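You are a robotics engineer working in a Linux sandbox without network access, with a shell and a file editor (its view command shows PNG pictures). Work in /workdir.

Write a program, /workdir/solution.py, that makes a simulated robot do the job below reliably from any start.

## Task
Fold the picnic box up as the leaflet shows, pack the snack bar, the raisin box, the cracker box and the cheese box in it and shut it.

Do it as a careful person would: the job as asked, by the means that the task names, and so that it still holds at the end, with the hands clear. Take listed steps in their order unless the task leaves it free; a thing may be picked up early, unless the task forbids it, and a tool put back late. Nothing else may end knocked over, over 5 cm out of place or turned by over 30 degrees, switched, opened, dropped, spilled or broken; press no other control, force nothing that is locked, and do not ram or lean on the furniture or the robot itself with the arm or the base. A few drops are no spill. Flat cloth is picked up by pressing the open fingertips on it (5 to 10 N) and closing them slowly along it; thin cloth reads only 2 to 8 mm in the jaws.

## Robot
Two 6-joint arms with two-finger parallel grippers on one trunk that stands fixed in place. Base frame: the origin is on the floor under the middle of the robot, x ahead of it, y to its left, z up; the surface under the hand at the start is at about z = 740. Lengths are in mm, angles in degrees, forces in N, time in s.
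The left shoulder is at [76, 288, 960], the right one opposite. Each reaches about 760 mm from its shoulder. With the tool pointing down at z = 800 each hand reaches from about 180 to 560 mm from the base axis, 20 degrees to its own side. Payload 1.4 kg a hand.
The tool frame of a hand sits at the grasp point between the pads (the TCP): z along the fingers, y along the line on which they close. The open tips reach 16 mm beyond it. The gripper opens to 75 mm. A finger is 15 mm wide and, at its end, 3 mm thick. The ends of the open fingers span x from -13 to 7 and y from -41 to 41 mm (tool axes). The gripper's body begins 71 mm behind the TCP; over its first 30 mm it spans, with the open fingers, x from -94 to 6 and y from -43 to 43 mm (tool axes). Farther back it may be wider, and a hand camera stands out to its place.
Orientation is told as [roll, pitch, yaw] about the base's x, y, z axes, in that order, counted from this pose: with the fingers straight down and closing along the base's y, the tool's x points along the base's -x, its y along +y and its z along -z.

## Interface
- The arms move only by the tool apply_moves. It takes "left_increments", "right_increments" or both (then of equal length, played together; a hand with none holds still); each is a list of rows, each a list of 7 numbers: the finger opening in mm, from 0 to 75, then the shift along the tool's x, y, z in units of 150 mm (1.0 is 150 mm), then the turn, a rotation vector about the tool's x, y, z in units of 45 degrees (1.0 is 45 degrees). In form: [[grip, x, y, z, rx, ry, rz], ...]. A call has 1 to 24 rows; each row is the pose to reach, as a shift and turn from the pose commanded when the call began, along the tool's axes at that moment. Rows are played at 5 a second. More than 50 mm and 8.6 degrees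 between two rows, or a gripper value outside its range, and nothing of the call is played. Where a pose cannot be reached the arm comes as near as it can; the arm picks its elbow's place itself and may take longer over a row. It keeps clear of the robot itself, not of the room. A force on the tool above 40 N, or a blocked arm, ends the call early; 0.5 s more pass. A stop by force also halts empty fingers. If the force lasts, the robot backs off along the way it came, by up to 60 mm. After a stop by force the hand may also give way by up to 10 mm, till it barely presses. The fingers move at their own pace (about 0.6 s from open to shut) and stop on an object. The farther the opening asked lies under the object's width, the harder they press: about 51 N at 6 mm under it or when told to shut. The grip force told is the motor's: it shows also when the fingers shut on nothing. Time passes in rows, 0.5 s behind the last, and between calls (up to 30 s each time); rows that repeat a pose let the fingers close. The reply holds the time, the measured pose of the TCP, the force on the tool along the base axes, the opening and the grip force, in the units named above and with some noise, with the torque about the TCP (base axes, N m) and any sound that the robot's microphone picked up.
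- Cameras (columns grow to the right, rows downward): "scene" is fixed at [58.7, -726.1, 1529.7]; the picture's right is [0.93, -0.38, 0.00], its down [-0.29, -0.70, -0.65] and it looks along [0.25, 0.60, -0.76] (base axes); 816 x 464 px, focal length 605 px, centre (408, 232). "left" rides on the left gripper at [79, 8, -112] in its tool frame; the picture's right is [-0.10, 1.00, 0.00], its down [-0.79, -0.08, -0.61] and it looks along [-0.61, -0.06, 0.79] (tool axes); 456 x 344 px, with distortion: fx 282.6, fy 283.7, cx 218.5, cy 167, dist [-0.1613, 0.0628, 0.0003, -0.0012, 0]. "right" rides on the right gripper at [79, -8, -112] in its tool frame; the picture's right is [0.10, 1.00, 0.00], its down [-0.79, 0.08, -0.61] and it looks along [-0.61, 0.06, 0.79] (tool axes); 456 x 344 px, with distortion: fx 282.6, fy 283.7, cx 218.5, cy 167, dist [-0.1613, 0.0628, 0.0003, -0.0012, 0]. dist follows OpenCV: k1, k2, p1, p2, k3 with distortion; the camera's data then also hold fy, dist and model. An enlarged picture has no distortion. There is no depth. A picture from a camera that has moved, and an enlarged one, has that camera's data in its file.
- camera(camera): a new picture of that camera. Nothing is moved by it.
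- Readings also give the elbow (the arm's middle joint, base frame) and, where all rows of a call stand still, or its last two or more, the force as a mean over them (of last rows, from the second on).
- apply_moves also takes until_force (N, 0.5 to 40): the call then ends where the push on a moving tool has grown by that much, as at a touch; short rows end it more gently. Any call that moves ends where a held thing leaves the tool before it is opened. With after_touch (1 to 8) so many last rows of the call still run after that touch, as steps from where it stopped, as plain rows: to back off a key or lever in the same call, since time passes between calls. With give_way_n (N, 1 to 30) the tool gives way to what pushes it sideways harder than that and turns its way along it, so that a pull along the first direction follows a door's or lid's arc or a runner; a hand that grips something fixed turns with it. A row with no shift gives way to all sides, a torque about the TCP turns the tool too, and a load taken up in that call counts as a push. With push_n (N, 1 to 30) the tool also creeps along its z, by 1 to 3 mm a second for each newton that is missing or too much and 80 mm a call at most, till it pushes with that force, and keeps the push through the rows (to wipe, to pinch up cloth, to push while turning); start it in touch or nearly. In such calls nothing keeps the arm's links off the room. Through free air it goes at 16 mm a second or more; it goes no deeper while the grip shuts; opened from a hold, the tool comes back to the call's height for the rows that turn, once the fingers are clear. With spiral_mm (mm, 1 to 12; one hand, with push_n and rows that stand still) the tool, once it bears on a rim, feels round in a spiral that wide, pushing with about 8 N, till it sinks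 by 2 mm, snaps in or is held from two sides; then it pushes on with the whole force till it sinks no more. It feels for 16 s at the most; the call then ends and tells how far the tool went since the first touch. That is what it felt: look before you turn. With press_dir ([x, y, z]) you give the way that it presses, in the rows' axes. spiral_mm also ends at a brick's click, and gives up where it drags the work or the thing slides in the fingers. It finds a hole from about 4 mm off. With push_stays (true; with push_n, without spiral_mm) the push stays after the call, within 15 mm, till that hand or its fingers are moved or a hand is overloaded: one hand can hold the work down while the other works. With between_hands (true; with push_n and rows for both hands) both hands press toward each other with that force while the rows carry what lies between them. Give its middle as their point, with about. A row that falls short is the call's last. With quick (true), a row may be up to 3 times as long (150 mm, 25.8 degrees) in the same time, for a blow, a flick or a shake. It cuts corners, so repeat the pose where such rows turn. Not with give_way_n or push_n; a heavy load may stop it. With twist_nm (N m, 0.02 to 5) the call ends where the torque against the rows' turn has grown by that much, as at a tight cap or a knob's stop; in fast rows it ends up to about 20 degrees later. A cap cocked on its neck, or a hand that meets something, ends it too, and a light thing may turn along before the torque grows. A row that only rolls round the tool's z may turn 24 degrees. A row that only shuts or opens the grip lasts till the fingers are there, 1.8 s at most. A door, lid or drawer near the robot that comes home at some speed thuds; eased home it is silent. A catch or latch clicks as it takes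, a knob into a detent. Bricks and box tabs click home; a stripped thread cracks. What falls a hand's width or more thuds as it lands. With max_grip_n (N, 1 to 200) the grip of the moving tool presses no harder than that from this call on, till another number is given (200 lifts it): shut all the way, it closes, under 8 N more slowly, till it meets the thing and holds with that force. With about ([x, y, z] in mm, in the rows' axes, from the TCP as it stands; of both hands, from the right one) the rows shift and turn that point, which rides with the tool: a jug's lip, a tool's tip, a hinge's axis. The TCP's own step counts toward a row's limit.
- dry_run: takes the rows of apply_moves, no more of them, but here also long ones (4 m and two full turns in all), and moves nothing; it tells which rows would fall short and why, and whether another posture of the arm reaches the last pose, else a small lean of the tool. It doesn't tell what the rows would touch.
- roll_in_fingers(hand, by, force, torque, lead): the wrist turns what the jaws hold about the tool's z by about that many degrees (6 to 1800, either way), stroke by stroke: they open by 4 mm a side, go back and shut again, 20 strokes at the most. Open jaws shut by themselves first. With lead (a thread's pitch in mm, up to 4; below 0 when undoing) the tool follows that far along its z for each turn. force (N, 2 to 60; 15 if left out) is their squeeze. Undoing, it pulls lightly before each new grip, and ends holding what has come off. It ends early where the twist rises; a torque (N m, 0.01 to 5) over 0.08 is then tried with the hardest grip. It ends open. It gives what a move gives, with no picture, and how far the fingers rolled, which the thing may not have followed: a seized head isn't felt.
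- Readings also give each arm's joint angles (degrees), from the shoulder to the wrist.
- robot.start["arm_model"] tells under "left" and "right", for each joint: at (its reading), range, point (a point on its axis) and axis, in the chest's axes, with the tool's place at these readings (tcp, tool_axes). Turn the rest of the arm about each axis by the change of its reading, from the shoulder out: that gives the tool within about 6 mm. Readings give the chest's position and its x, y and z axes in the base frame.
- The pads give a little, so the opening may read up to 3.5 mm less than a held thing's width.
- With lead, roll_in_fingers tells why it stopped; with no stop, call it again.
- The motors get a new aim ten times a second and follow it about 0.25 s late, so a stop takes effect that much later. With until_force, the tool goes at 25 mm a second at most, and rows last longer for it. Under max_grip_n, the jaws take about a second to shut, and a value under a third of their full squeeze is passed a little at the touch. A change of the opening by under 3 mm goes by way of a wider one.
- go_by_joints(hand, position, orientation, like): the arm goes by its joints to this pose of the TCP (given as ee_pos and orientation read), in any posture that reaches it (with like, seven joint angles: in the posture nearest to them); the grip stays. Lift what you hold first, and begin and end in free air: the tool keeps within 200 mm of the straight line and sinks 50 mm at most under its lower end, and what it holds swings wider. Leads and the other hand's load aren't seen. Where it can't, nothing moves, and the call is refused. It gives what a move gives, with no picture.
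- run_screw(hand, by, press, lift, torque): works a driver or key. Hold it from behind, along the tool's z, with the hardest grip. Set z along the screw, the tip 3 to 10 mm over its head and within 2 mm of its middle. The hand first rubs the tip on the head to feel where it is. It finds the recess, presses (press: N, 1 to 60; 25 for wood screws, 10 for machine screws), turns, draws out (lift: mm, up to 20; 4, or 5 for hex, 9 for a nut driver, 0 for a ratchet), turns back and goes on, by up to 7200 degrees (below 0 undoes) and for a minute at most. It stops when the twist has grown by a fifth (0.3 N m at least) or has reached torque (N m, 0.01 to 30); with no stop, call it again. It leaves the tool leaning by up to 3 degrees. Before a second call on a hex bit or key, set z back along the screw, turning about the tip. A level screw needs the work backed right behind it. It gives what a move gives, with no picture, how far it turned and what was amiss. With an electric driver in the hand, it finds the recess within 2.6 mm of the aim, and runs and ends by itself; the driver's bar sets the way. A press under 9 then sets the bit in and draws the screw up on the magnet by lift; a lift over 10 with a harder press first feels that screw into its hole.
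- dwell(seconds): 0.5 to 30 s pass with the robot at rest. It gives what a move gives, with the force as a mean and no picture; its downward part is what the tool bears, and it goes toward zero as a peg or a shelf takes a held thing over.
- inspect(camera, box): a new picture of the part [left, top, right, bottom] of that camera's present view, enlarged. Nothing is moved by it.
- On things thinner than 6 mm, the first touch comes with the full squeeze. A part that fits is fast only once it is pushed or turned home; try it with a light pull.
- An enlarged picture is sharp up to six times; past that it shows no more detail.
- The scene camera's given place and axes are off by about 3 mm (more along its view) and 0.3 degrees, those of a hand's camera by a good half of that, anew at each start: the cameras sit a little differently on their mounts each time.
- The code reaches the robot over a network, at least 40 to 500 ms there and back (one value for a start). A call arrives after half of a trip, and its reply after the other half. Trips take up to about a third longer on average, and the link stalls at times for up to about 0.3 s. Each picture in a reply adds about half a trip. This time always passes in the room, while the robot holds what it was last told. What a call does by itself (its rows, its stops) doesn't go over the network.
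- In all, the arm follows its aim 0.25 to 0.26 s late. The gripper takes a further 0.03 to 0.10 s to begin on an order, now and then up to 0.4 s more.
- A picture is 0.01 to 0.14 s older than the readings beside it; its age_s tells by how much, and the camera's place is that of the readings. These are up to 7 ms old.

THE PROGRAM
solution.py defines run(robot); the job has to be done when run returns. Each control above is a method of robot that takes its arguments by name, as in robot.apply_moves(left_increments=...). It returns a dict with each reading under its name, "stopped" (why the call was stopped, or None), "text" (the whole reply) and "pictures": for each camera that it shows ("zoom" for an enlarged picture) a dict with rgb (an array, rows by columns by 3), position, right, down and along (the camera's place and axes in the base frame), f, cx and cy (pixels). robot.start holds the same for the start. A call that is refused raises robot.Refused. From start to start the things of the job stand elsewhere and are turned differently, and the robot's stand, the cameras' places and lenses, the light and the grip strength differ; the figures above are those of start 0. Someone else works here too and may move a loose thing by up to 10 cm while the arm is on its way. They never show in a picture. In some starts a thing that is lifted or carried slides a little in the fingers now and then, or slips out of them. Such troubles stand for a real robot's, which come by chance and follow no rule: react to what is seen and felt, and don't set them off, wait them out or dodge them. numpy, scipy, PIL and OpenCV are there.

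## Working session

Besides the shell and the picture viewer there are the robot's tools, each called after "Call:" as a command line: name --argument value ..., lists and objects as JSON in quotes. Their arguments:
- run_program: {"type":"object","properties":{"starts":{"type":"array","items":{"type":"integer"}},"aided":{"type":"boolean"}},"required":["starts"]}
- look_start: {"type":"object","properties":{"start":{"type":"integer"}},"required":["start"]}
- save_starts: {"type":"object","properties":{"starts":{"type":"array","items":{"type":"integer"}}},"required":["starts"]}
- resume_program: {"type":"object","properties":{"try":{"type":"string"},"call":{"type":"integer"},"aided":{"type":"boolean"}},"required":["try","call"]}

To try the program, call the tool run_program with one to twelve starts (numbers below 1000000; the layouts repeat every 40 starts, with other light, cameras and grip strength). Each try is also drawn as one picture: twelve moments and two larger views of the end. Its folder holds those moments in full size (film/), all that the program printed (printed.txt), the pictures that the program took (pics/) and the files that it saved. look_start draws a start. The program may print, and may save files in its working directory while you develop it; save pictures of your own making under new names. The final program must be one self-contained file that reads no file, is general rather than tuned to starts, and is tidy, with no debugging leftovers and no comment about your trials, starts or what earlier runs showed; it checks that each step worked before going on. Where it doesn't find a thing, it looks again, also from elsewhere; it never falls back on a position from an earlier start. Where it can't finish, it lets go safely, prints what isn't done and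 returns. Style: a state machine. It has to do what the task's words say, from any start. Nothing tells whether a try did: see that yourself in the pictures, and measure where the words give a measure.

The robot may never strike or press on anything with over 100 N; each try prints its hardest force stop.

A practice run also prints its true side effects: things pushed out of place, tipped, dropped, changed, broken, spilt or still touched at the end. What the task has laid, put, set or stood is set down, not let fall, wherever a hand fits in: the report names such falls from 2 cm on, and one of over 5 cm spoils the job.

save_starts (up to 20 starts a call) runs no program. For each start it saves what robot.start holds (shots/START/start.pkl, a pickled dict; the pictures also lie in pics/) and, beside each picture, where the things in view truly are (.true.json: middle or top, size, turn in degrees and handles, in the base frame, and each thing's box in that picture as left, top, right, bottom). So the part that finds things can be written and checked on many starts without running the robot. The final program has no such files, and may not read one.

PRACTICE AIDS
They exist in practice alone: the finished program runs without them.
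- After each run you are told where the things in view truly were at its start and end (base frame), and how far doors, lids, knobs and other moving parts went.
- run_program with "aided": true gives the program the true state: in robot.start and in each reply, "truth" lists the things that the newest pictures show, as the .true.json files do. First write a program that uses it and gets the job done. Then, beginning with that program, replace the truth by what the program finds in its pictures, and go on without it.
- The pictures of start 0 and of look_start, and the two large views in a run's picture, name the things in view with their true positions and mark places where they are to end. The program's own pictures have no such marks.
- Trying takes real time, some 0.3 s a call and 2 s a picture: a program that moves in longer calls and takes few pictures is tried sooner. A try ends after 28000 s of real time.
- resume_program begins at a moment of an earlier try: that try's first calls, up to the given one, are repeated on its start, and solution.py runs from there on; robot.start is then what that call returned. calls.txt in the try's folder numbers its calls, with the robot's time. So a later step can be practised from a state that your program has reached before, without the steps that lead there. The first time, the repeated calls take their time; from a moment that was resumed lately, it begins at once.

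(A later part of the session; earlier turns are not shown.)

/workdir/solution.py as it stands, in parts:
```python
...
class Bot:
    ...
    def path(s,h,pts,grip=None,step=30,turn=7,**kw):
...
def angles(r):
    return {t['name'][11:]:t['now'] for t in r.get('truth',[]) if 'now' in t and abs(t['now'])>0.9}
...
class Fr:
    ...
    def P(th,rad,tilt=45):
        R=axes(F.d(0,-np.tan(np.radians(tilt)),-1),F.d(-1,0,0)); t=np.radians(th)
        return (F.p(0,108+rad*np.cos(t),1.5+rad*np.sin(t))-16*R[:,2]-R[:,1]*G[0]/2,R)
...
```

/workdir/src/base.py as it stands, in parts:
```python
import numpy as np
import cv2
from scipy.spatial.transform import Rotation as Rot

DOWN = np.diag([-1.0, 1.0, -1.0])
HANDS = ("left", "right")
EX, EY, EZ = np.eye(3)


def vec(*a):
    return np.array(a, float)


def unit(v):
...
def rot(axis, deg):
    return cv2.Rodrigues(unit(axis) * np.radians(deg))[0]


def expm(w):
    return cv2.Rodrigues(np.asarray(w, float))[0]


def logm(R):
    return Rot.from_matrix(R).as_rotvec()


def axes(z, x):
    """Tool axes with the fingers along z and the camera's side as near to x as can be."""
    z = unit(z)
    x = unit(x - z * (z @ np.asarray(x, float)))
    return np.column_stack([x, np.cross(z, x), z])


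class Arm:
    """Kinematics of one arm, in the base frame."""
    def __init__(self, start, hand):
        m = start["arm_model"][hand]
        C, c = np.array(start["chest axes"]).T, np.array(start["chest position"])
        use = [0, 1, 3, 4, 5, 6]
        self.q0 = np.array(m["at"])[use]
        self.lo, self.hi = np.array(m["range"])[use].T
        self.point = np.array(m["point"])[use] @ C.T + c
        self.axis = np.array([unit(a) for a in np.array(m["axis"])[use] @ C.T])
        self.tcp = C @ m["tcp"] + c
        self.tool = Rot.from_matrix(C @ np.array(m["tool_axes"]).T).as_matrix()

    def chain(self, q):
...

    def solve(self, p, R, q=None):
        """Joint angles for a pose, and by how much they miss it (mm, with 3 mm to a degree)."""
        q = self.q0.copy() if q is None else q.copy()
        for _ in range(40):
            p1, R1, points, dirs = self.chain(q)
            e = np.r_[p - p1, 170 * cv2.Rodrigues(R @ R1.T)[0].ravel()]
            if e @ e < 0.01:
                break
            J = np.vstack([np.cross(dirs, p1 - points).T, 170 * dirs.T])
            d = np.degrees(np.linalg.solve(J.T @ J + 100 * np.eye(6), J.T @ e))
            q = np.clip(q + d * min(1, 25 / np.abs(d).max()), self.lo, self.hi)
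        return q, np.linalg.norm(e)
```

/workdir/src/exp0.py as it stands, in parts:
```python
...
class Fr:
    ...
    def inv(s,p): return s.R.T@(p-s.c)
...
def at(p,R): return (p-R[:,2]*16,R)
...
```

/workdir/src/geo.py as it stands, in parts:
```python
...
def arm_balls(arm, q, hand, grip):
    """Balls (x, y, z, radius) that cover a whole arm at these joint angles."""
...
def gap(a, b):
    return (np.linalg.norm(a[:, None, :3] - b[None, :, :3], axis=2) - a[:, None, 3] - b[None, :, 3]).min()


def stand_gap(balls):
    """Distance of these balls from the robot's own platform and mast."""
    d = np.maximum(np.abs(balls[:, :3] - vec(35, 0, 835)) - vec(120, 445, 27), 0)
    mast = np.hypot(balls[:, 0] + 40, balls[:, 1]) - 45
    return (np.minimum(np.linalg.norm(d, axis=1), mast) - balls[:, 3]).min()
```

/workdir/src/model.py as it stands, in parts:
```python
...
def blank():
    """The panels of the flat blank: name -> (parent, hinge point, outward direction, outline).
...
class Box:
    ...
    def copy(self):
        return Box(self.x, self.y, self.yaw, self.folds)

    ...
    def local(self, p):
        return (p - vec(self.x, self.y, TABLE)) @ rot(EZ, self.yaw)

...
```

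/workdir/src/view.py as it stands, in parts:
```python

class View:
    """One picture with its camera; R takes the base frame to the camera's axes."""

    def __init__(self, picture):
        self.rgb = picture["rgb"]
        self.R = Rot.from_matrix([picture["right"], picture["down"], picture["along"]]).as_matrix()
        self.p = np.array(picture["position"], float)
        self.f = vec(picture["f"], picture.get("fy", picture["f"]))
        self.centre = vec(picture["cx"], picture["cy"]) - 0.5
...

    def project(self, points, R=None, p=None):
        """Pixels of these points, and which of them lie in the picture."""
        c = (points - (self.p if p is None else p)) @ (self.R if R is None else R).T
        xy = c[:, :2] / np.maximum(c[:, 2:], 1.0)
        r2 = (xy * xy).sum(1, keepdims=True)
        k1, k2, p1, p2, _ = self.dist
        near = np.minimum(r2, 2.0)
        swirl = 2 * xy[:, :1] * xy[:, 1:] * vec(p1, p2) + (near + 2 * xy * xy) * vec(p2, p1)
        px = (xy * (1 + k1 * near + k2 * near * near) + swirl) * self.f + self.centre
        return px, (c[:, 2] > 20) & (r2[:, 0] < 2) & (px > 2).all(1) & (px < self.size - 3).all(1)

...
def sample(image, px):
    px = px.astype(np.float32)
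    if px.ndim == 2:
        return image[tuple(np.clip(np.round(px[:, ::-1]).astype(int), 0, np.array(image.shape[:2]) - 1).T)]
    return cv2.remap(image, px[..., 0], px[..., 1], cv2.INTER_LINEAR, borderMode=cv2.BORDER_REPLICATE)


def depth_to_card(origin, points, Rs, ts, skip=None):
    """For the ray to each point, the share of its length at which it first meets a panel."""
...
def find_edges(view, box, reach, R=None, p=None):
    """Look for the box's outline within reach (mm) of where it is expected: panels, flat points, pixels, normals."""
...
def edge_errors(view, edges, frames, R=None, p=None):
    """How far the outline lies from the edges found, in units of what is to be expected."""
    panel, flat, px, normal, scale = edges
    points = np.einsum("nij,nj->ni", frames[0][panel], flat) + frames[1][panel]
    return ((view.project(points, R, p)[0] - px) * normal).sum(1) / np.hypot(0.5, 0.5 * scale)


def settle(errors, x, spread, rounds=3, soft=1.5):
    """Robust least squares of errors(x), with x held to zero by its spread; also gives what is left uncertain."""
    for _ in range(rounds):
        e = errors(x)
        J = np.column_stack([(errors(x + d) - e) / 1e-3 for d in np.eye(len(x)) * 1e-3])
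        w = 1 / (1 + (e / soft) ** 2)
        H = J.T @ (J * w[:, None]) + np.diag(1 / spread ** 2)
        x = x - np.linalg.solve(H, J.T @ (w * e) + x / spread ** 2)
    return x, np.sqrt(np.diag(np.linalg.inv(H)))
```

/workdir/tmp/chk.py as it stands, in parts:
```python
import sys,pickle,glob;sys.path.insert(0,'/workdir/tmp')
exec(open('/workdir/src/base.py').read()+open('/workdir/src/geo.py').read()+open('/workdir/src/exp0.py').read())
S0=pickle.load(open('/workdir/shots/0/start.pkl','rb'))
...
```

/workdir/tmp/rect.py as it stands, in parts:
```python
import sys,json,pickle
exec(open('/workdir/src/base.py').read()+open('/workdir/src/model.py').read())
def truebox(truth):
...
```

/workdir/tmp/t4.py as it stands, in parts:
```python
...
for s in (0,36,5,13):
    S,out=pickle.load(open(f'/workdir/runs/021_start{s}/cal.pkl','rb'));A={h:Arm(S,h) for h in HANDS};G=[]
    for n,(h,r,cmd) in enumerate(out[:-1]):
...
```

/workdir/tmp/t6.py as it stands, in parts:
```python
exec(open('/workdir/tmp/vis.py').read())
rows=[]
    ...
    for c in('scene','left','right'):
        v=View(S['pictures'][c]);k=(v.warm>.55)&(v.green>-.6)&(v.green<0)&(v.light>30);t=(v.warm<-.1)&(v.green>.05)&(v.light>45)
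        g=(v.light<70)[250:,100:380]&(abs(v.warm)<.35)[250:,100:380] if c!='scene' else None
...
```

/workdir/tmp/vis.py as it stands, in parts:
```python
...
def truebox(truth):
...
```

```bash
cd /workdir; python3 - <<'E'
s=open('src/view.py').read()
a=s.index("class View:");b=s.index("    def project(")
s=s[:a]+'''def chroma(rgb):
    r, g, b = cv2.GaussianBlur(rgb.astype(np.float32), (0, 0), 0.7).transpose(2, 0, 1)
    return np.log((r + 6) / (b + 6)), np.log((g + 6) / (r + 6)), (r + g + b) / 3, (r + g) / 2 - b


def colour_cast(rgb):
    """How far a camera's picture of the blue table is off its plain colour; None if it shows too little of it."""
    warm, green, light, _ = chroma(rgb)
    blue = (green - warm > 0.14) & (light > 40)
    if blue.mean() < 0.05:
        return None
    return np.median(warm[blue]) + 0.25, np.median(green[blue]) - 0.15


class View:
    """One picture with its camera; R takes the base frame to the camera's axes."""

    def __init__(self, picture, cast=None):
        self.rgb = picture["rgb"]
        self.R = Rot.from_matrix([picture["right"], picture["down"], picture["along"]]).as_matrix()
        self.p = np.array(picture["position"], float)
        self.f = vec(picture["f"], picture.get("fy", picture["f"]))
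        self.centre = vec(picture["cx"], picture["cy"]) - 0.5
        self.dist = np.array(picture.get("dist", np.zeros(5)), float)
        self.size = vec(*self.rgb.shape[1::-1])
        cast = cast or colour_cast(self.rgb) or (0, 0)
        warm, green, self.light, self.yellow = chroma(self.rgb)
        self.warm, self.green = warm - cast[0], green - cast[1]
        self.card = ((self.warm > 0.65) & (self.green > -0.45) & (self.green < -0.08)).astype(np.float32)
        self.table = ((self.green - self.warm > 0.2) & (self.warm > -0.6) & (self.green < 0.32)).astype(np.float32)

'''+s[b:]
s+='''

def agreement(view, box):
    """Card minus table inside the box's outline, counted in pixels."""
    mask = np.zeros(view.card.shape, np.uint8)
    for R, t, name in zip(*box.frames(), NAMES):
        corners = PANELS[name][3]
        rim = np.linspace(corners, np.roll(corners, -1, 0), 3, endpoint=False).transpose(1, 0, 2).reshape(-1, 2)
        px = view.project(np.c_[rim, np.full(len(rim), BOARD / 2)] @ R.T + t)[0]
        cv2.fillPoly(mask, [np.round(np.clip(px, -2000, 3000)).astype(np.int32)], 1)
    inside = mask > 0
    return view.card[inside].sum() - view.table[inside].sum()


def search_box(views, box, reach, turn):
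    """The pose within this reach and turn of the given one that best fits the pictures, roughly, and how well."""
    Rs, ts = Box(0, 0, 0, box.folds).frames()
    inner = np.einsum("nij,nj->ni", Rs[EDGE_PANEL, :, :2], EDGE_AT - 9 * EDGE_NORMAL) + ts[EDGE_PANEL]
    outer = np.einsum("nij,nj->ni", Rs[EDGE_PANEL, :, :2], EDGE_AT + 9 * EDGE_NORMAL) + ts[EDGE_PANEL]
    best, step = box.copy(), max(reach / 14, 4.0)
    while True:
        shifts = np.arange(-reach, reach + 0.1, step)
        shifts = np.array([(x, y, 0) for x in shifts for y in shifts]) + vec(best.x, best.y, 0)
        clear = [np.isinf(depth_to_card(v.p, outer @ rot(EZ, best.yaw).T + vec(best.x, best.y, 0), *best.frames())) for v in views]
        found = []
        for yaw in best.yaw + np.linspace(-turn, turn, 2 * int(np.ceil(turn * 3 / step)) + 1):
            score = np.zeros(len(shifts))
            for view, free in zip(views, clear):
                for points, sign in ((inner[::3], 1), (outer[free][::3], -1)):
                    px, seen = view.project((points @ rot(EZ, yaw).T + shifts[:, None]).reshape(-1, 3))
                    score += sign * (seen * sample(view.card - view.table, px)).reshape(len(shifts), -1).sum(1)
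            found.append((score.max(), *shifts[score.argmax(), :2], yaw))
        score, best.x, best.y, best.yaw = max(found)
        if step <= 4:
            return best, score
        reach, turn, step = 1.5 * step, step / 2, max(step / 3, 4.0)


def moved_camera(view, x):
    """The camera's axes and place after a shift and a turn (degrees) about a point before it."""
    turn = expm(np.radians(x[3:]))
    pivot = view.p + 150 * view.R[2]
    return view.R @ turn.T, pivot + x[:3] + turn @ (view.p - pivot)


def place_camera(view, box, spread):
    """Where a camera truly is, from the box's outline: its shift and turn, and the weight of that; None if it is not seen."""
    x, frames = np.zeros(6), box.frames()
    for reach in (36, 24, 12, 6, 3, 2):
        edges = find_edges(view, box, reach, *moved_camera(view, x))
        if len(edges[0]) < 35:
            return None
        x, weight = settle(lambda y: edge_errors(view, edges, frames, *moved_camera(view, y)), x, spread, max(1.5, reach / 2))
    if np.median(np.abs(edge_errors(view, edges, frames, *moved_camera(view, x)))) > 0.8:
        return None
    return x, weight


def fit_box(views, box, folds=(), reach=12.0, slack=15.0):
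    """Fit the box's pose and these folds to its edges; gives the box, what is uncertain of each, and the edges that agree."""
    spread = np.r_[slack, slack, slack / 3, np.full(len(folds), 12.0), np.tile([0.3, 0.3, 1.0, 0.3, 0.3, 0.3], len(views))]
    n = 3 + len(folds)

    def posed(x):
        new = Box(box.x + x[0], box.y + x[1], box.yaw + x[2], box.folds)
        new.folds.update({name: box.folds.get(name, 0.0) + d for name, d in zip(folds, x[3:])})
        return new, [moved_camera(v, y) for v, y in zip(views, x[n:].reshape(-1, 6))]

    def errors(x):
        new, cameras = posed(x)
        frames = new.frames()
        return np.concatenate([edge_errors(v, e, frames, *c) for v, e, c in zip(views, edges, cameras)])

    x = np.zeros(len(spread))
    for r in (reach, reach * 0.6, reach * 0.3, 2):
        new, cameras = posed(x)
        edges = [find_edges(v, new, max(r, 2), *c) for v, c in zip(views, cameras)]
        x, weight = settle(errors, x, spread, max(1.5, r / 2))
    doubt = np.sqrt(np.diag(np.linalg.inv(weight)))
    return posed(x)[0], dict(zip(("x", "y", "yaw", *folds), doubt)), int((np.abs(errors(x)) < 2).sum())
'''
a=s.index("def settle(");b=s.index("def agreement")
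s=s[:a]+'''def settle(errors, x, spread, soft=1.5, rounds=3):
    """Robust least squares of errors(x), with x held to zero by its spread; also gives the weight of the result."""
    for _ in range(rounds):
        e = errors(x)
        J = np.column_stack([(errors(x + d) - e) / 1e-3 for d in np.eye(len(x)) * 1e-3])
        w = 1 / (1 + (e / soft) ** 2)
        weight = J.T @ (J * w[:, None]) + np.diag(1 / spread ** 2)
        x = x - np.linalg.solve(weight, J.T @ (w * e) + x / spread ** 2)
    return x, weight


'''+s[b:]
open('src/view.py','w').write(s)
E
cat > src/hand.py <<'E'


def read_pose(reading, name):
    turn = Rot.from_euler("xyz", reading[name + "_orientation"], degrees=True).as_matrix()
    return np.array(reading[name + "_ee_pos"], float), turn @ DOWN


class Hand:
    """One arm with its gripper and camera, and what is known of the errors of its readings.

    The errors are: offsets of the six joints, a shift of the base, the sag of three joints, and the camera's seat."""

    SPREAD = vec(0.7, 0.7, 0.7, 3, 3, 3, 15, 5, 4, 0.4, 0.5, 0.5, 1.5, 1.5, 1.5, 0.25, 0.25, 0.25)

    def __init__(self, start, name):
        self.name, self.side = name, 1 if name == "left" else -1
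        self.arm = Arm(start, name)
        self.errors = np.zeros(len(self.SPREAD))
        self.aim = read_pose(start, name)
        self.q = self.arm.solve(*self.aim)[0]
        self.grip = start[name + "_opening"]
        view = View(start["pictures"][name])
        self.eye, self.eye_axes = (view.p - self.aim[0]) @ self.aim[1], view.R @ self.aim[1]
        self.cast = colour_cast(view.rgb)

    def true_pose(self, p, R, q, errors=None):
        """Where the tool truly is when it reads p and R, at the joint angles q."""
        e = self.errors if errors is None else errors
        p0, R0, points, dirs = self.arm.chain(q)
        masses = np.array([(points[1] + points[2]) / 2, (points[2] + points[3]) / 2, points[4], p0 + R0 @ vec(-43, 0, -130)])
        share = vec(1.4, 1.0, 0.45, 0.9) * (np.arange(6)[:, None] < vec(2, 3, 4, 6))
        lever = share @ masses - share.sum(1)[:, None] * points
        torque = 0.0098 * (lever[:, 0] * dirs[:, 1] - lever[:, 1] * dirs[:, 0])
        dq = e[:6] + vec(0, 0, 0, 0.2, 0.15, 0.2) * np.tanh(torque / 0.05)
        dq[1:4] += (e[9:12] + vec(0.2, 1.2, 0.3)) * torque[1:4] / vec(8, 5, 1.5)
        p1, R1 = self.arm.chain(q + dq)[:2]
        return p + p1 - p0 + e[6:9], R1 @ R0.T @ R

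    def command(self, p, R, q):
        """The pose to ask for so that the tool truly comes to p and R, its joint angles, and by how much they miss."""
        pc, Rc = p, R
        for _ in range(3):
            q, miss = self.arm.solve(pc, Rc, q)
            pt, Rt = self.true_pose(pc, Rc, q)
            pc, Rc = pc + p - pt, R @ Rt.T @ Rc
        return pc, Rot.from_matrix(Rc).as_matrix(), q, miss

    def pose(self):
        """The true pose that the hand is told to keep."""
        return self.true_pose(*self.aim, self.q)

    def reading_of(self, view):
        R = view.R.T @ self.eye_axes
        p = view.p - R @ self.eye
        return p, R, self.arm.solve(p, R, self.q)[0]

    def camera(self, reading, errors=None):
        """The true axes and place of the hand's camera at this reading."""
        e = self.errors if errors is None else errors
        p, R = self.true_pose(*reading, e)
        return self.eye_axes @ expm(np.radians(e[15:18])) @ R.T, p + R @ (self.eye + e[12:15])


def calibrate(sightings, hands, box):
    """Find both arms' errors and the box's pose from where the cameras saw themselves to be.

    A sighting is (hand or None for the scene camera, reading, view, shift and turn, weight).
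    Gives the box, the scene camera's shift and turn, and the worst disagreement left."""
    n = len(Hand.SPREAD)
    spread = np.r_[Hand.SPREAD, Hand.SPREAD, 4, 4, 4, 0.3, 0.3, 0.3, 30, 30, 10]
    jitter = np.diag(vec(0.6, 0.6, 0.6, 0.2, 0.2, 0.2) ** 2)
    roots = [np.linalg.cholesky(np.linalg.inv(np.linalg.inv(s[4]) + jitter)).T for s in sightings]

    def errors(x):
        turn, centre, out = rot(EZ, x[-1]), box.at(0, 0, 0), []
        for (hand, reading, view, moved, _), root in zip(sightings, roots):
            if hand is None:
                R, p = view.R @ expm(np.radians(x[2 * n + 3:2 * n + 6])).T, view.p + x[2 * n:2 * n + 3]
            else:
                R, p = hand.camera(reading, x[hands.index(hand) * n:][:n])
            R, p = R @ turn, centre + turn.T @ (p - centre - vec(x[-3], x[-2], 0))
            model = np.r_[p + 150 * R[2] - view.p - 150 * view.R[2], np.degrees(cv2.Rodrigues(R.T @ view.R)[0].ravel())]
            out.append(root @ (model - moved))
        return np.concatenate(out)

    x = settle(errors, np.zeros(len(spread)), spread, 50, 2)[0]
    x = settle(errors, x, spread, 3, 2)[0]
    for i, hand in enumerate(hands):
        hand.errors = x[i * n:][:n]
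    return Box(box.x + x[-3], box.y + x[-2], box.yaw + x[-1]), x[2 * n:2 * n + 6], np.abs(errors(x)).max()
E
cat > tmp/t7.py <<'E'
exec(open('/workdir/tmp/vis.py').read()+open('/workdir/src/hand.py').read())
for s in (0,36,5,13):
    S,out=pickle.load(open(f'/workdir/runs/021_start{s}/cal.pkl','rb'));B=truebox(S['truth']);H=[Hand(S,h) for h in HANDS]
    t0=time.time();vs=[View(S['pictures']['scene'])]
    b,sc=search_box(vs,Box(360,0,0),170,42);t1=time.time();b2,d,n=fit_box(vs,b);print(s,'search',np.round([b.x-B.x,b.y-B.y,b.yaw-B.yaw],1),sc,round(t1-t0,1),'fit',np.round([b2.x-B.x,b2.y-B.y,b2.yaw-B.yaw],1),n,round(time.time()-t1,2))
    SG=[];t0=time.time()
    for h,r,cmd in out[:-1]:
        hand=H[HANDS.index(h)];v=View(r['pictures'][h],hand.cast);o=place_camera(v,b2,vec(15,15,15,5,5,5))
        if o: SG.append((hand,hand.reading_of(v),v,*o))
    o=place_camera(vs[0],b2,vec(15,15,15,2,2,2));use=[g for h in H for g in [g for g in SG if g[0] is h][::3][:6]]+[(None,None,vs[0],*o)];t1=time.time()
    b3,scene,worst=calibrate(use,H,b2);print('  seen',len(SG),'of 40',round(t1-t0,1),'cal',round(time.time()-t1,1),'worst',worst.round(1),np.round([b3.x-B.x,b3.y-B.y,b3.yaw-B.yaw],1),H[0].errors.round(1))
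    E=[]
    for hand,reading,v,_,_ in SG:
        v.R,v.p=hand.camera(reading);b4,d,n=fit_box([v],b3);E.append((b4.x-b3.x,b4.y-b3.y,b4.yaw-b3.yaw))
    print('  box scatter',np.sqrt(np.mean(np.square(E),0)).round(2),np.abs(E).max(0).round(1))
E
python3 tmp/t7.py
```

```text
0 search [-1.5 11.4 -0.3] 147.0 0.6 fit [-4.3 -3.   0.1] 202 0.05
  seen 40 of 40 1.5 cal 0.5 worst 2.6 [-4.2 -0.2  0.1] [-0.2  0.1 -0.2  0.2  0.9  1.3 -0.1 -1.   0.1 -0.3  0.1  0.1  0.8 -2.
  1.  -0.1  0.1 -0.1]
  box scatter [0.75 1.28 0.18] [1.6 2.8 0.6]
36 search [-5.9  2.6  0.3] 177.0 0.6 fit [-8.4 -6.6  0.4] 267 0.05
  seen 40 of 40 1.6 cal 0.5 worst 1.4 [-2.1 -5.5  0. ] [ -0.5  -0.1  -0.9  -2.3  -1.5   2.8 -11.1  -2.2  -0.2  -0.2  -0.2  -0.
  -0.2   1.2   0.2   0.1   0.1   0.1]
  box scatter [1.19 0.78 0.17] [5.4 2.  0.4]
5 search [1.7 5.8 0.3] 154.0 0.6 fit [-0.4 -1.2  0.1] 206 0.05
  seen 40 of 40 1.5 cal 0.5 worst 2.0 [ 1.3 -0.2  0. ] [ 0.3 -0.1  0.  -3.9  1.1 -0.4 -9.5 -2.  -0.2 -0.3 -0.  -0.1 -1.3 -1.2
 -0.2  0.1 -0.2 -0.1]
  box scatter [0.92 0.87 0.19] [2.9 1.9 0.5]
13 search [-4.7  2.4 -0. ] 161.0 0.6 fit [-5.1  4.4  0.2] 222 0.05
  seen 40 of 40 1.5 cal 0.5 worst 2.7 [-0.9 -0.9 -0.1] [ -0.5  -0.1  -0.5  -3.3  -0.8   1.5 -12.    2.    2.5  -0.1  -0.    0.4
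  -2.2  -1.1   0.7   0.2   0.1  -0. ]
  box scatter [0.74 0.83 0.14] [2.3 2.5 0.4]
```

```bash
cd /workdir; python3 - <<'E'
s=open('src/base.py').read()
s=s.replace("import numpy as np\nimport cv2\n","from collections import namedtuple\n\nimport cv2\nimport numpy as np\n")
a=s.index("    def solve(")
s=s[:a]+'''    def solve(self, p, R, q=None):
        """Joint angles for a pose, and by how much they miss it (mm and degrees); at a joint's end the turn gives way."""
        q = self.q0.copy() if q is None else q.copy()
        for _ in range(40):
            p1, R1, points, dirs = self.chain(q)
            e = np.r_[p - p1, 40 * cv2.Rodrigues(R @ R1.T)[0].ravel()]
            J = np.vstack([np.cross(dirs, p1 - points).T, 40 * dirs.T])
            d = np.linalg.solve(J.T @ J + 10 * np.eye(6), J.T @ e)
            J[:, ((q <= self.lo) & (d < 0)) | ((q >= self.hi) & (d > 0))] = 0
            d = np.degrees(np.linalg.solve(J.T @ J + 10 * np.eye(6), J.T @ e))
            if np.abs(d).max() < 0.01:
                break
            q = np.clip(q + d * min(1, 20 / np.abs(d).max()), self.lo, self.hi)
        return q, np.linalg.norm(e[:3]) + np.degrees(np.linalg.norm(e[3:]) / 40)
'''
s=s.replace('self.lo, self.hi = np.array(m["range"])[use].T','self.lo, self.hi = (np.array(m["range"])[use] + (2, -2)).T')
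s=s.replace("EX, EY, EZ = np.eye(3)\n",'EX, EY, EZ = np.eye(3)\nPose = namedtuple("Pose", "p R grip")\n\n\nclass Trouble(Exception):\n    """A step did not work out."""\n')
s=s.replace("return Rot.from_matrix(R).as_rotvec()","return cv2.Rodrigues(R)[0].ravel()")
open('src/base.py','w').write(s)
s=open('src/geo.py').read()
s+='''

def card_gaps(balls, box):
    """Distance of these balls from each panel."""
    out = []
    for R, t, name in zip(*box.frames(), NAMES):
        outline, c = PANELS[name][3], (balls[:, :3] - t) @ R
        side = np.roll(outline, -1, 0) - outline
        normal = np.c_[side[:, 1], -side[:, 0]] / np.linalg.norm(side, axis=1)[:, None]
        beside = np.maximum((c[:, :2] @ normal.T - (outline * normal).sum(1)).max(1), 0)
        out.append((np.hypot(beside, np.maximum(np.abs(c[:, 2] - BOARD / 2) - BOARD / 2, 0)) - balls[:, 3]).min())
    return np.array(out)
'''
open('src/geo.py','w').write(s)
s=open('src/hand.py').read()
s=s.replace('''        return self.true_pose(*self.aim, self.q)
''','''        return Pose(*self.true_pose(*self.aim, self.q), self.grip)

    def balls(self, q=None, grip=None):
        q = self.q if q is None else q
        balls = arm_balls(self.arm, q + self.errors[:6], self.name, self.grip if grip is None else grip)
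        return balls + np.r_[self.errors[6:9] - 3 * EZ, 0]
''')
open('src/hand.py','w').write(s)
E
cat > src/rig.py <<'E'


class Rig:
    """Moves the two hands and takes pictures, in true poses, and knows what is in the way."""

    MARGINS = vec(18, 14, 45, 60, 14, 25)

    def __init__(self, robot):
        self.robot, self.reading = robot, robot.start
        self.hands = [Hand(robot.start, name) for name in HANDS]
        self.scene_error = np.zeros(6)
        self.box, self.snacks, self.leaflet = None, {}, None

    def other(self, hand):
        return self.hands[hand is self.hands[0]]

    def play(self, rows, **options):
        """Play rows of (joint angles, opening) for each hand; False if the robot stopped on the way."""
        count = max(len(r) for r in rows.values())
        rows = {hand: r + r[-1:] * (count - len(r)) for hand, r in rows.items()}
        size = int(np.ceil(count / np.ceil(count / 24)))
        for first in range(0, count, size):
            call = {}
            for hand, r in rows.items():
                p0, R0 = hand.aim
                call[hand.name + "_increments"] = []
                for hand.q, hand.grip in r[first:first + size]:
                    hand.aim = p, R = hand.arm.chain(hand.q)[:2]
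                    row = np.r_[np.clip(hand.grip, 0, 75), (p - p0) @ R0 / 150, np.degrees(logm(R0.T @ R)) / 45]
                    call[hand.name + "_increments"].append(row.tolist())
            self.reading = self.robot.apply_moves(**call, **options)
            if self.reading["stopped"] or any("out of reach" in key for key in self.reading):
                for hand in rows:
                    self.take_reading(hand)
                return False
        return True

    def take_reading(self, hand):
        hand.q = hand.arm.solve(*read_pose(self.reading, hand.name), hand.q)[0]
        hand.aim = hand.arm.chain(hand.q)[:2]

    def joint_rows(self, hand, stops, step=44, turn=8.2):
        """Rows that lead by straight lines of the joints through these (joint angles, opening)."""
        rows = []
        for (q0, g0), (q1, g1) in zip(stops, stops[1:]):
            poses = [hand.arm.chain(q0 + (q1 - q0) * k)[:2] for k in np.linspace(0, 1, 5)]
            need = max(max(np.linalg.norm(b[0] - a[0]) / step, np.degrees(np.linalg.norm(logm(a[1].T @ b[1]))) / turn)
                       for a, b in zip(poses, poses[1:]))
            n = max(1, int(np.ceil(4 * need)))
            rows += [(q0 + (q1 - q0) * k / n, g0 + (g1 - g0) * k / n) for k in range(1, n + 1)]
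        return rows

    def move(self, paths, step=20.0, turn=6.0, **options):
        """Lead each hand by straight lines through its poses, all in step."""
        stops = {hand: [(hand.q, hand.grip)] for hand in paths}
        legs = [list(zip([hand.pose()] + path, path)) for hand, path in paths.items()]
        for pairs in zip(*legs):
            need = max(max(np.linalg.norm(b.p - a.p) / step, np.degrees(np.linalg.norm(logm(a.R.T @ b.R))) / turn) for a, b in pairs)
            n = max(1, int(np.ceil(need - 0.01)))
            for hand, (a, b) in zip(paths, pairs):
                for k in np.arange(1, n + 1) / n:
                    q = hand.command(a.p + (b.p - a.p) * k, a.R @ expm(logm(a.R.T @ b.R) * k), stops[hand][-1][0])[2]
                    stops[hand].append((q, a.grip + (b.grip - a.grip) * k))
        return self.play({hand: self.joint_rows(hand, s) for hand, s in stops.items()}, **options)

    def lag(self, hand):
        """How far the hand is from where it is told to be."""
        return read_pose(self.reading, hand.name)[0] - hand.aim[0]

    def true_up(self, hand):
        """In free air: make up for what the hand has fallen short of its command."""
        if np.linalg.norm(self.lag(hand)) > 3.5:
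            goal = hand.q, hand.grip
            self.take_reading(hand)
            self.play({hand: self.joint_rows(hand, [(hand.q, hand.grip), goal])})

    def set_grip(self, hand, grip, **options):
        return self.play({hand: [(hand.q, grip)] * 2}, **options)

    def wait(self, seconds):
        self.reading = self.robot.dwell(seconds=seconds)

    def room(self, hand, q, grip, others=None):
        """The arm's distances from table, box, stand, other arm, snacks and leaflet."""
        balls = hand.balls(q, grip)
        out = np.full(6, 500.0)
        out[0] = (balls[:, 2] - balls[:, 3]).min() - TABLE
        out[2] = stand_gap(balls[4:])
        out[3] = gap(balls, self.other(hand).balls() if others is None else others)
        if self.box is not None:
            out[1] = card_gaps(balls[6:], self.box).min()
        if self.snacks:
            out[4] = gap(balls, np.vstack([snack.balls() for snack in self.snacks.values()]))
        if self.leaflet is not None:
            out[5] = gap(balls, self.leaflet)
        return out

    def reach(self, hand, pose, miss=1.5):
        """Joint angles for a pose, or None if the arm can't take it."""
        q, off = hand.command(pose.p, pose.R, hand.arm.q0)[2:]
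        return q if off <= miss else None

    def plan(self, hand, pose):
        """Rows that take the hand through free air to a pose, or None."""
        here, start = hand.pose(), (hand.q, hand.grip)
        goal = (hand.command(pose.p, pose.R, hand.arm.q0)[2], pose.grip)
        others = self.other(hand).balls()
        least = np.minimum(self.MARGINS, np.minimum(self.room(hand, *start, others), self.room(hand, *goal, others)) - 2)

        def aside(a, shift):
            return hand.command(a.p + shift, a.R, hand.arm.q0)[2], a.grip

        def free(a, b):
            n = int(np.abs(b[0] - a[0]).max() / 2.5) + 2
            shares = sorted(np.arange(1, n + 1) / n, key=lambda k: abs(k - 0.5))
            return all((self.room(hand, a[0] + (b[0] - a[0]) * k, a[1] + (b[1] - a[1]) * k, others) >= least).all() for k in shares)

        shifts = [vec(x, hand.side * y, z) for x, y, z in ((0, 0, 45), (0, 45, 45), (0, 0, 100), (-50, 60, 80), (0, 130, 90), (-60, 0, 170), (0, 200, 160))]
        leave = [start] + [s for s in (aside(here, d) for d in shifts + [-70 * here.R[:, 2]]) if free(start, s)]
        enter = [goal] + [s for s in (aside(pose, d) for d in shifts + [-70 * pose.R[:, 2]]) if free(s, goal)]
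        home = (hand.command(*self.rest_pose(hand)[:2], hand.arm.q0)[2], pose.grip)
        ways = [[start, a] + via + [b, goal] for a in leave for b in enter for via in ([], [home])]
        for way in sorted(ways, key=lambda w: sum(np.abs(b[0] - a[0]).max() for a, b in zip(w, w[1:]))):
            if all(free(a, b) for a, b in zip(way[1:-2], way[2:-1])):
                return self.joint_rows(hand, way[:1] + [b for a, b in zip(way, way[1:]) if b is not a])
        return None

    def rest_pose(self, hand, grip=None):
        return Pose(vec(310, hand.side * 460, 900), axes(-EZ, vec(-1, hand.side * 0.3, 0)), hand.grip if grip is None else grip)

    def travel(self, goals, **options):
        """Take hands through free air to their poses: together if they keep clear of each other, else in turn."""
        plans = {hand: self.plan(hand, pose) for hand, pose in goals.items()}
        if len(plans) == 2:
            (a, rows_a), (b, rows_b) = plans.items()
            if not (rows_a and rows_b) or any(
                    gap(a.balls(*rows_a[min(i, len(rows_a) - 1)]), b.balls(*rows_b[min(i, len(rows_b) - 1)])) < self.MARGINS[3]
                    for i in range(max(len(rows_a), len(rows_b)))):
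                for hand in sorted(goals, key=lambda h: -gap(h.balls(self.reach(h, goals[h], 50)), self.other(h).balls())):
                    self.travel({hand: goals[hand]}, **options)
                return
        if not all(plans.values()):
            raise Trouble("no free way for the %s hand" % next(iter(plans)).name)
        if not self.play(plans, **options):
            raise Trouble("a hand was stopped on its way")

    def look(self, hand, true=True):
        """A picture of a hand's camera, or of the scene camera for None."""
        name = hand.name if hand else "scene"
        picture = self.robot.camera(camera=name)["pictures"][name]
        if hand is None:
            view = View(picture)
            if true:
                view.R, view.p = view.R @ expm(np.radians(self.scene_error[3:])).T, view.p + self.scene_error[:3]
            return view
        hand.cast = hand.cast or colour_cast(picture["rgb"])
        view = View(picture, hand.cast)
        if true:
            view.R, view.p = hand.camera(hand.reading_of(view))
        return view
E
cat > src/job.py <<'E'


def tool_axes(box, side, out, front=0.0, camera=180.0):
    """Tool axes for a hand whose wrist leans outward and toward the box's front by these angles.

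    The camera lies toward the front at 180 degrees and outward at 90."""
    up = box.way(-np.tan(np.radians(front)), side * np.tan(np.radians(out)), 1)
    return axes(-up, box.way(np.cos(np.radians(camera)), side * np.sin(np.radians(camera)), 0))


def tip_at(point, R, grip=0.0, finger=None):
    """The pose that puts the fingers' end at a point; with a direction for finger, the end of the finger on that side."""
    across = 0.0 if finger is None else np.sign(R[:, 1] @ finger) * grip / 2
    return Pose(point - R @ vec(-1.5, across, 16), R, grip)


def shifted(pose, shift):
    return pose._replace(p=pose.p + shift)


def blend(x, table):
    """The row of a table for this value of its first column."""
    table = np.array(table, float)
    return [np.interp(x, table[:, 0], column) for column in table.T[1:]]


def cos(deg):
    return np.cos(np.radians(deg))


def sin(deg):
    return np.sin(np.radians(deg))


class Job(Rig):
    """The state machine: each state is a method that returns the name of the next."""

    WORK_X = 400.0

    def __init__(self, robot):
        super().__init__(robot)
        self.worker = self.hands[0]

    def note(self, *words):
        pass

    # ---- seeing

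    def measure(self, views, *folds, reach=12.0):
        """Bring the box's pose and these folds up to date from pictures."""
        box = self.box.copy()
        for name in folds:
            tries = []
            for angle in self.box.folds.get(name, 0.0) + np.arange(-80, 41, 5.0):
                box.folds[name] = angle
                tries.append((sum(agreement(v, box) for v in views) - 2 * abs(angle - self.box.folds.get(name, 0.0)), angle))
            box.folds[name] = max(t for t in tries if t[1] > -6)[1]
        box, doubt, count = fit_box(views, box, folds, reach)
        self.note("measure", count, {k: round(v, 1) for k, v in doubt.items()}, views=views, box=box)
        self.box = box

    def view_pose(self, hand, u, v, out, front, camera, distance):
        """A pose from which the hand's camera looks at a point of the table, given in the base's axes from the box's middle."""
        R = tool_axes(Box(0, 0, 0), hand.side, out, front, camera)
        eye = vec(self.box.x + u, self.box.y + hand.side * v, TABLE) - distance * R @ vec(-0.37, 0, 0.93)
        return Pose(eye - R @ hand.eye, R, 75.0)

    def survey(self):
        """Find the blank."""
        self.travel({hand: self.rest_pose(hand, 75.0) for hand in self.hands})
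        scene = self.look(None)
        self.box = fit_box([scene], search_box([scene], Box(360, 0, 0), 200, 42)[0])[0]
        return "calibrate"

    def calibrate(self):
        """Look at the blank from several postures and learn the errors of both arms from it."""
        scene = self.look(None, False)
        sightings = [(None, None, scene, *place_camera(scene, self.box, vec(15, 15, 15, 2, 2, 2)))]
        for view in ((0, 90, 12, 0, 90, 330), (-60, 130, 20, 25, 110, 250), (10, 160, 5, 0, 140, 290),
                     (110, 130, 20, 0, 180, 260), (70, 110, 45, 0, 180, 270), (150, 120, 15, 30, 170, 280)):
            goals = {}
            for hand in self.hands:
                for away in (0, 40, 80, 120):
                    pose = self.view_pose(hand, view[0] + away, *view[1:])
                    q = self.reach(hand, pose, 8)
                    if q is not None and (self.room(hand, q, 75)[[0, 2, 5]] > (75, 50, 30)).all():
                        goals[hand] = pose
                        break
            self.travel(goals)
            self.wait(0.5)
            for hand in goals:
                seen = self.look(hand, False)
                found = place_camera(seen, self.box, vec(15, 15, 15, 5, 5, 5))
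                if found:
                    sightings.append((hand, hand.reading_of(seen), seen, *found))
        self.box, self.scene_error, worst = calibrate(sightings, self.hands, self.box)
        self.note("calibrated", len(sightings), worst)
        self.worker = self.hands[int(self.box.y < 0)]
        return "raise_back"

    # ---- holding

    def hold_pose(self, hand, place, z):
        u, v, grip, out = {"floor front": (-10, 60, 60, 20), "floor back": (24, 60, 40, 20), "side": (-10, 200, 75, 20)}[place]
        return tip_at(self.box.at(u, hand.side * v, BOARD + z), tool_axes(self.box, hand.side, out, 0, 90), grip)

    def hold(self, hand, place, beside=None):
        """Press the box to the table with both fingertips, while the other hand goes to a pose beside it."""
        self.travel({hand: self.hold_pose(hand, place, 14), **({self.other(hand): beside} if beside else {})})
        self.true_up(hand)
        self.move({hand: [self.hold_pose(hand, place, -6)]}, 4)

    def let_go(self, hand):
        self.move({hand: [shifted(hand.pose(), 24 * EZ)]}, 8)

    # ---- folding

    def pry_pose(self, hand, u, hinge, radius, angle, z=0.0):
        point = self.box.at(u, hand.side * (hinge + radius * cos(angle)), z + radius * sin(angle))
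        return tip_at(point, tool_axes(self.box, hand.side, 10), 40.0, self.box.way(0, hand.side, 0))

    def pry(self, hand, u, hinge, length, top=45):
        """Lift the edge of a flat flap by the friction of one finger pad, far enough for it to stay off the table."""
        def at(radius, angle, z=0.0):
            return self.pry_pose(hand, u, hinge, length + radius, angle, z)

        self.move({hand: [at(7, 0, 6)]}, 10)
        self.true_up(hand)
        self.move({hand: [at(7, 0, -2.5), at(7, 0, -2.5)]}, 3)
        self.note("pry down")
        self.move({hand: [at(-9, 0, -1.5)]}, 3)
        self.note("pry in")
        self.move({hand: [at(-9 + a / 15, a) for a in range(3, 22, 3)]}, 4)
        self.note("pry 21")
        self.move({hand: [at(-9 + a / 15, a) for a in range(24, top + 1, 3)]}, 4)
        self.wait(1.5)
        self.note("pry top")
        self.move({hand: [at(16, top), at(25, 25)]}, 8)

    def wall_pose(self, hand, end, angle, v=92.0, radius=48.0):
        """The shut fingers behind the back wall (end 1) or the front wall (end -1), with that wall at this angle."""
        lean = (52, 0, 180) if end > 0 else blend(angle, ((10, 52, 0, 180), (50, 45, 30, 155), (90, 15, 28, 100), (140, 10, 5, 90)))
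        point = self.box.at(end * (66.5 + radius * cos(angle) + 7 * sin(angle)), hand.side * v, 1.5 + radius * sin(angle) - 7 * cos(angle))
        return tip_at(point, tool_axes(self.box, hand.side, *lean))

    def raise_wall(self, end, top):
        hand, name = self.worker, "back" if end > 0 else "front"
        ear = "%s %s ear" % (hand.name, name)
        self.hold(self.other(hand), "floor front" if end > 0 else "floor back", self.pry_pose(hand, end * 92, 105, 75, 0, 30))
        self.measure([self.look(hand)])
        for _ in range(4):
            self.pry(hand, end * 92, 105, 62.2)
            self.box.folds[ear] = 20.0
            self.measure([self.look(hand)], ear)
            if self.box.folds[ear] > 9:
                break
        else:
            raise Trouble("the %s does not come off the table" % ear)
        R = tool_axes(self.box, hand.side, 52)

        def under(v, z):
            return tip_at(self.box.at(end * 100, hand.side * v, z), R)

        self.move({hand: [under(190, 30), under(180, 5)]}, 12, 8)
        self.true_up(hand)
        self.move({hand: [under(155, 4), under(135, 9), under(113, 5)]}, 6)
        self.note("under")
        self.move({hand: [under(111, 20), self.wall_pose(hand, end, 32, 100)]}, 6)
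        self.note("lifted")
        self.move({hand: [self.wall_pose(hand, end, a) for a in np.linspace(42, top, 8)]}, 8)
        self.wait(6 if top > 130 else 2)
        self.note("raised")
        self.box.folds[name] = 0.58 * top
        self.move({hand: [self.wall_pose(hand, end, a) for a in np.linspace(top - 10, 0.58 * top - 18, 5)]}, 12, 8)
        self.move({hand: [self.wall_pose(hand, end, 0.58 * top - 18, 200)]}, 25)
        self.measure([self.look(hand)], name, ear)
        self.let_go(self.other(hand))

    def raise_back(self):
        self.raise_wall(1, 100)
        return "raise_front"

    def raise_front(self):
        self.raise_wall(-1, 146)
        return "done"
E
cat > src/dev.py <<'E'


# ---------------- development harness
import pickle, base64, zlib, time
TN = {'front wall': 'front', 'back wall': 'back', 'lid': 'lid', 'tuck flap': 'tuck', 'lid flap': 'tuck'}
for s_ in HANDS:
    TN.update({s_ + ' outer wall': s_ + ' outer', s_ + ' wall top': s_ + ' top', s_ + ' inner wall': s_ + ' inner', s_ + ' front ear': s_ + ' front ear', s_ + ' back ear': s_ + ' back ear', s_ + ' lid wing': s_ + ' wing'})
def short(n): return ''.join(w[0] for w in n.split()).upper() if ' ' in n else n[:2]
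class Counted:
    def __init__(s, robot, n): s.robot, s.n, s.start, s.Refused, s.log, s.truth = robot, n, robot.start, robot.Refused, [], robot.start.get('truth', [])
    def __getattr__(s, name):
        def call(**kw):
            r = getattr(s.robot, name)(**kw); s.n += 1; s.truth = r.get('truth', s.truth)
            s.log.append((s.n, name, {k: v for k, v in r.items() if k not in ('pictures', 'arm_model')}))
            odd = [str(v)[:90] for k, v in r.items() if v and (k == 'stopped' or 'out of reach' in k or 'sound' in k or 'heard' in k)]
            if odd: print('   !', s.n, *odd)
            return r
        return call
def overlay(v, B, k=1):
    im = cv2.resize(v.rgb[:, :, ::-1], None, fx=k, fy=k, interpolation=cv2.INTER_CUBIC).copy(); Rs, ts = B.frames()
    for i, n in enumerate(NAMES):
        o = PANELS[n][3]; P = np.vstack([np.linspace(a, b, 8) for a, b in zip(o, np.roll(o, -1, 0))]); px, ok = v.project(np.c_[P, np.full(len(P), 1.5)] @ Rs[i].T + ts[i])
        q = np.round(((px + .5) * k - .5) * 16).astype(np.int32)
        for j in range(len(q) - 1):
            if ok[j] and ok[j + 1]: cv2.line(im, tuple(map(int, q[j])), tuple(map(int, q[j + 1])), (0, 0, 255), 1, cv2.LINE_AA, 4)
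    return im
class Dev(Job):
    def note(self, *words, views=(), box=None, shot=None):
        R = self.robot; T = {t['name']: t for t in R.truth}; out = [R.n, *[round(float(w), 1) if isinstance(w, (float, np.floating)) else w for w in words]]
        if box is not None:
            out = out[:3] + ['est', round(box.x, 1), round(box.y, 1), round(box.yaw, 1), {short(k): round(float(a)) for k, a in box.folds.items() if k in words[2]}, 'sd', [float(x) for x in words[2].values()]]
            for i, v in enumerate(views): cv2.imwrite('z%03d%s.png' % (R.n, 'abcd'[i]), overlay(v, box))
            pickle.dump(([(v.rgb, v.R, v.p, v.f, v.centre, v.dist) for v in views], vars(self.box), vars(box), R.truth), open('m%03d.pkl' % R.n, 'wb'))
        elif self.box is not None:
            h = self.worker; p, Rm = h.true_pose(*read_pose(self.reading, h.name), h.q)
            out += ['tip', self.box.local(p + Rm @ vec(-1.5, 0, 16)).round().astype(int).tolist(), 'F', [int(x) for x in self.reading[h.name + '_wrist_force']], 'H', int(self.reading[self.other(h).name + '_wrist_force'][2])]
        if 'picnic box' in T:
            b = T['picnic box']; out += ['|', int(b['centre'][0]), int(b['centre'][1]), int(b['yaw'] + 90), *(['tilt', b['tilt']] if b['tilt'] else [])]
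            out += [' '.join('%s%d' % (short(TN.get(n[11:], n)), round(t['now'])) for n, t in T.items() if 'now' in t and abs(t['now']) > 1.9)]
        print(*out)
    def zoom(self, w=110, at=(0, 0, 40)):
        px = View(self.scene_picture).project(self.box.at(*at)[None])[0][0]
        r = self.robot.inspect(camera='scene', box=[int(max(0, px[0] - w)), int(max(0, px[1] - w * .57)), int(min(816, px[0] + w)), int(min(464, px[1] + w * .57))])
        cv2.imwrite('z%03ds.png' % self.robot.n, r['pictures']['zoom']['rgb'][:, :, ::-1])
def pack(o):
    if isinstance(o, dict): return {k: pack(v) for k, v in o.items()}
    if isinstance(o, list): return [pack(v) for v in o]
    if type(o).__name__ in ('Hand', 'Arm', 'Box', 'Snack'): return ('OBJ', type(o).__name__, pack(vars(o)))
    return o
def unpack(o):
    if isinstance(o, dict): return {k: unpack(v) for k, v in o.items()}
    if isinstance(o, list): return [unpack(v) for v in o]
    if isinstance(o, tuple) and len(o) == 3 and isinstance(o[0], str) and o[0] == 'OBJ':
        x = object.__new__(globals()[o[1]]); vars(x).update(unpack(o[2])); return x
    return o
def run(robot):
    if SNAP:
        n, state, d = pickle.loads(zlib.decompress(base64.b64decode(SNAP))); job = object.__new__(Dev); vars(job).update(unpack(d))
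        job.robot = Counted(robot, n); job.worker = job.hands[job.worker]; state = FIRST or state
    else:
        job = Dev(Counted(robot, 0)); state = 'survey'; job.scene_picture = dict(robot.start['pictures']['scene'], rgb=np.zeros((464, 816, 3), np.uint8))
    try:
        while True:
            d = {k: v for k, v in vars(job).items() if k != 'robot'}; d['worker'] = job.hands.index(job.worker); d['reading'] = {k: v for k, v in job.reading.items() if k not in ('pictures', 'truth', 'text')}
            open('snap_%s_%d.txt' % (state, job.robot.n), 'w').write(base64.b64encode(zlib.compress(pickle.dumps((job.robot.n, state, pack(d))))).decode())
            print('==', state, job.robot.n, 't', job.reading.get('time_s'))
            if state in ('done', LAST): break
            state = getattr(job, state)()
    except Trouble as e:
        print('TROUBLE', e)
    finally:
        pickle.dump(job.robot.log, open('log.pkl', 'wb'))
E
cat > mk.py <<'E'
"""mk.py [LAST] [snapfile [FIRST]]: build a development solution.py"""
import sys,os
a=sys.argv[1:]+['']*3
src=''.join(open(f'/workdir/src/{n}.py').read() for n in('base','model','geo','view','hand','snack','rig','job') if os.path.exists(f'/workdir/src/{n}.py'))
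src+=f"\nLAST={a[0]!r}\nFIRST={a[2]!r}\nSNAP={open(a[1]).read() if a[1] else ''!r}\n"+open('/workdir/src/dev.py').read()
open('/workdir/solution.py','w').write(src)
E
cat > tmp/fake.py <<'E'
"""kinematic dry run: fake.py starts [first_state]"""
import sys,os,pickle,json,time
exec(''.join(open(f'/workdir/src/{n}.py').read() for n in('base','model','geo','view','hand','snack','rig','job') if os.path.exists(f'/workdir/src/{n}.py')))
class FakeRobot:
    class Refused(Exception): pass
    def __init__(s,S): s.start=S; s.t=0; s.P={h:read_pose(S,h) for h in HANDS}; s.n=0; s.g={h:75. for h in HANDS}
    def reading(s):
        r={'stopped':None}
        for h in HANDS: r.update({h+'_ee_pos':s.P[h][0],h+'_orientation':Rot.from_matrix(s.P[h][1]@DOWN).as_euler('xyz',degrees=True),h+'_wrist_force':[0,0,0],h+'_opening':s.g[h]})
        return r
    def apply_moves(s,**k):
        for h in HANDS:
            rows=k.get(h+'_increments')
            if rows:
                p0,R0=s.P[h];a=(p0,R0);n=len(rows);assert n<=24
                for r in rows:
                    b=(p0+R0@np.array(r[1:4])*150,R0@expm(np.radians(np.array(r[4:])*45)));assert np.linalg.norm(b[0]-a[0])<50 and np.degrees(np.linalg.norm(logm(a[1].T@b[1])))<8.6;a=b
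                s.P[h]=a;s.g[h]=r[0]
        s.t+=n*.2+.8;s.n+=1;return s.reading()
    def dwell(s,seconds): s.t+=seconds+.3;return s.reading()
class Fake(Job):
    def look(s,h,true=True): s.pics+=1;return None
    def measure(s,*a,**k): pass
    def note(s,*a,**k): pass
    def play(s,rows,**o):
        n=max(len(r) for r in rows.values())
        for i in range(0,n,2):
            st={h:(rows[h][min(i,len(rows[h])-1)] if h in rows else (h.q,h.grip)) for h in s.hands}
            for h in rows:
                q,g=st[h];r=s.room(h,q,g,s.other(h).balls(*st[s.other(h)]));b=h.balls(q,g)
                s.low=np.minimum(s.low,[r[2],r[3],(b[:33,2]-b[:33,3]).min()-740,r[5]]);s.lim=np.minimum(s.lim,np.minimum(q-h.arm.lo,h.arm.hi-q))
        return super().play(rows,**o)
def make(k):
    S=pickle.load(open(f'/workdir/shots/{k}/start.pkl','rb'));T={t['name']:t for t in json.load(open(f'/workdir/shots/{k}/pics/000_scene.true.json'))}
    J=Fake(FakeRobot(S));b=T['picnic box'];J.box=Box(b['centre'][0],b['centre'][1],b['yaw']+90);J.pics=0;J.T=T
    for h in J.hands:
        def wrap(h=h,f=h.command):
            def c(p,R,q):
                o=f(p,R,q)
                if q is not h.arm.q0: J.miss=max(J.miss,o[3])
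                return o
            h.command=c
        wrap()
    J.worker=J.hands[int(J.box.y<0)];J.low=np.full(4,999.);J.lim=np.full(6,999.);J.miss=0
    return J
def go(J,state,last='done',show=True):
    while state not in(last,'done'):
        J.low=np.full(4,999.);J.lim=np.full(6,999.);J.miss=0;t=J.robot.t;c=time.time()
        try: nxt=getattr(J,state)()
        except Trouble as e: nxt='done';print('  TROUBLE',state,e)
        bad=J.low[0]<42 or J.low[1]<55 or J.low[2]<6 or J.low[3]<15 or J.miss>6
        if show or bad: print(f'  {state:14s} t{J.robot.t-t:4.0f} cpu{time.time()-c:3.0f} stand/arm/table/leaf',J.low.round().astype(int),'lim',J.lim.round().astype(int),'miss',round(J.miss,1),'BAD' if bad else '')
        state=nxt
if __name__=='__main__':
    for k in eval(sys.argv[1]):
        J=make(k);print(k,round(J.box.x),round(J.box.y),round(J.box.yaw));go(J,sys.argv[2],sys.argv[3] if len(sys.argv)>3 else 'done',len(eval(sys.argv[1]))<4)
E
python3 tmp/fake.py "[36,18]" raise_back
```

```text
Traceback (most recent call last):
  File "/workdir/tmp/fake.py", line 56, in <module>
    J=make(k);print(k,round(J.box.x),round(J.box.y),round(J.box.yaw));go(J,sys.argv[2],sys.argv[3] if len(sys.argv)>3 else 'done',len(eval(sys.argv[1]))<4)
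  File "/workdir/tmp/fake.py", line 34, in make
    S=pickle.load(open(f'/workdir/shots/{k}/start.pkl','rb'));T={t['name']:t for t in json.load(open(f'/workdir/shots/{k}/pics/000_scene.true.json'))}
                                                                 ~^^^^^^^^
TypeError: string indices must be integers, not 'str'
```

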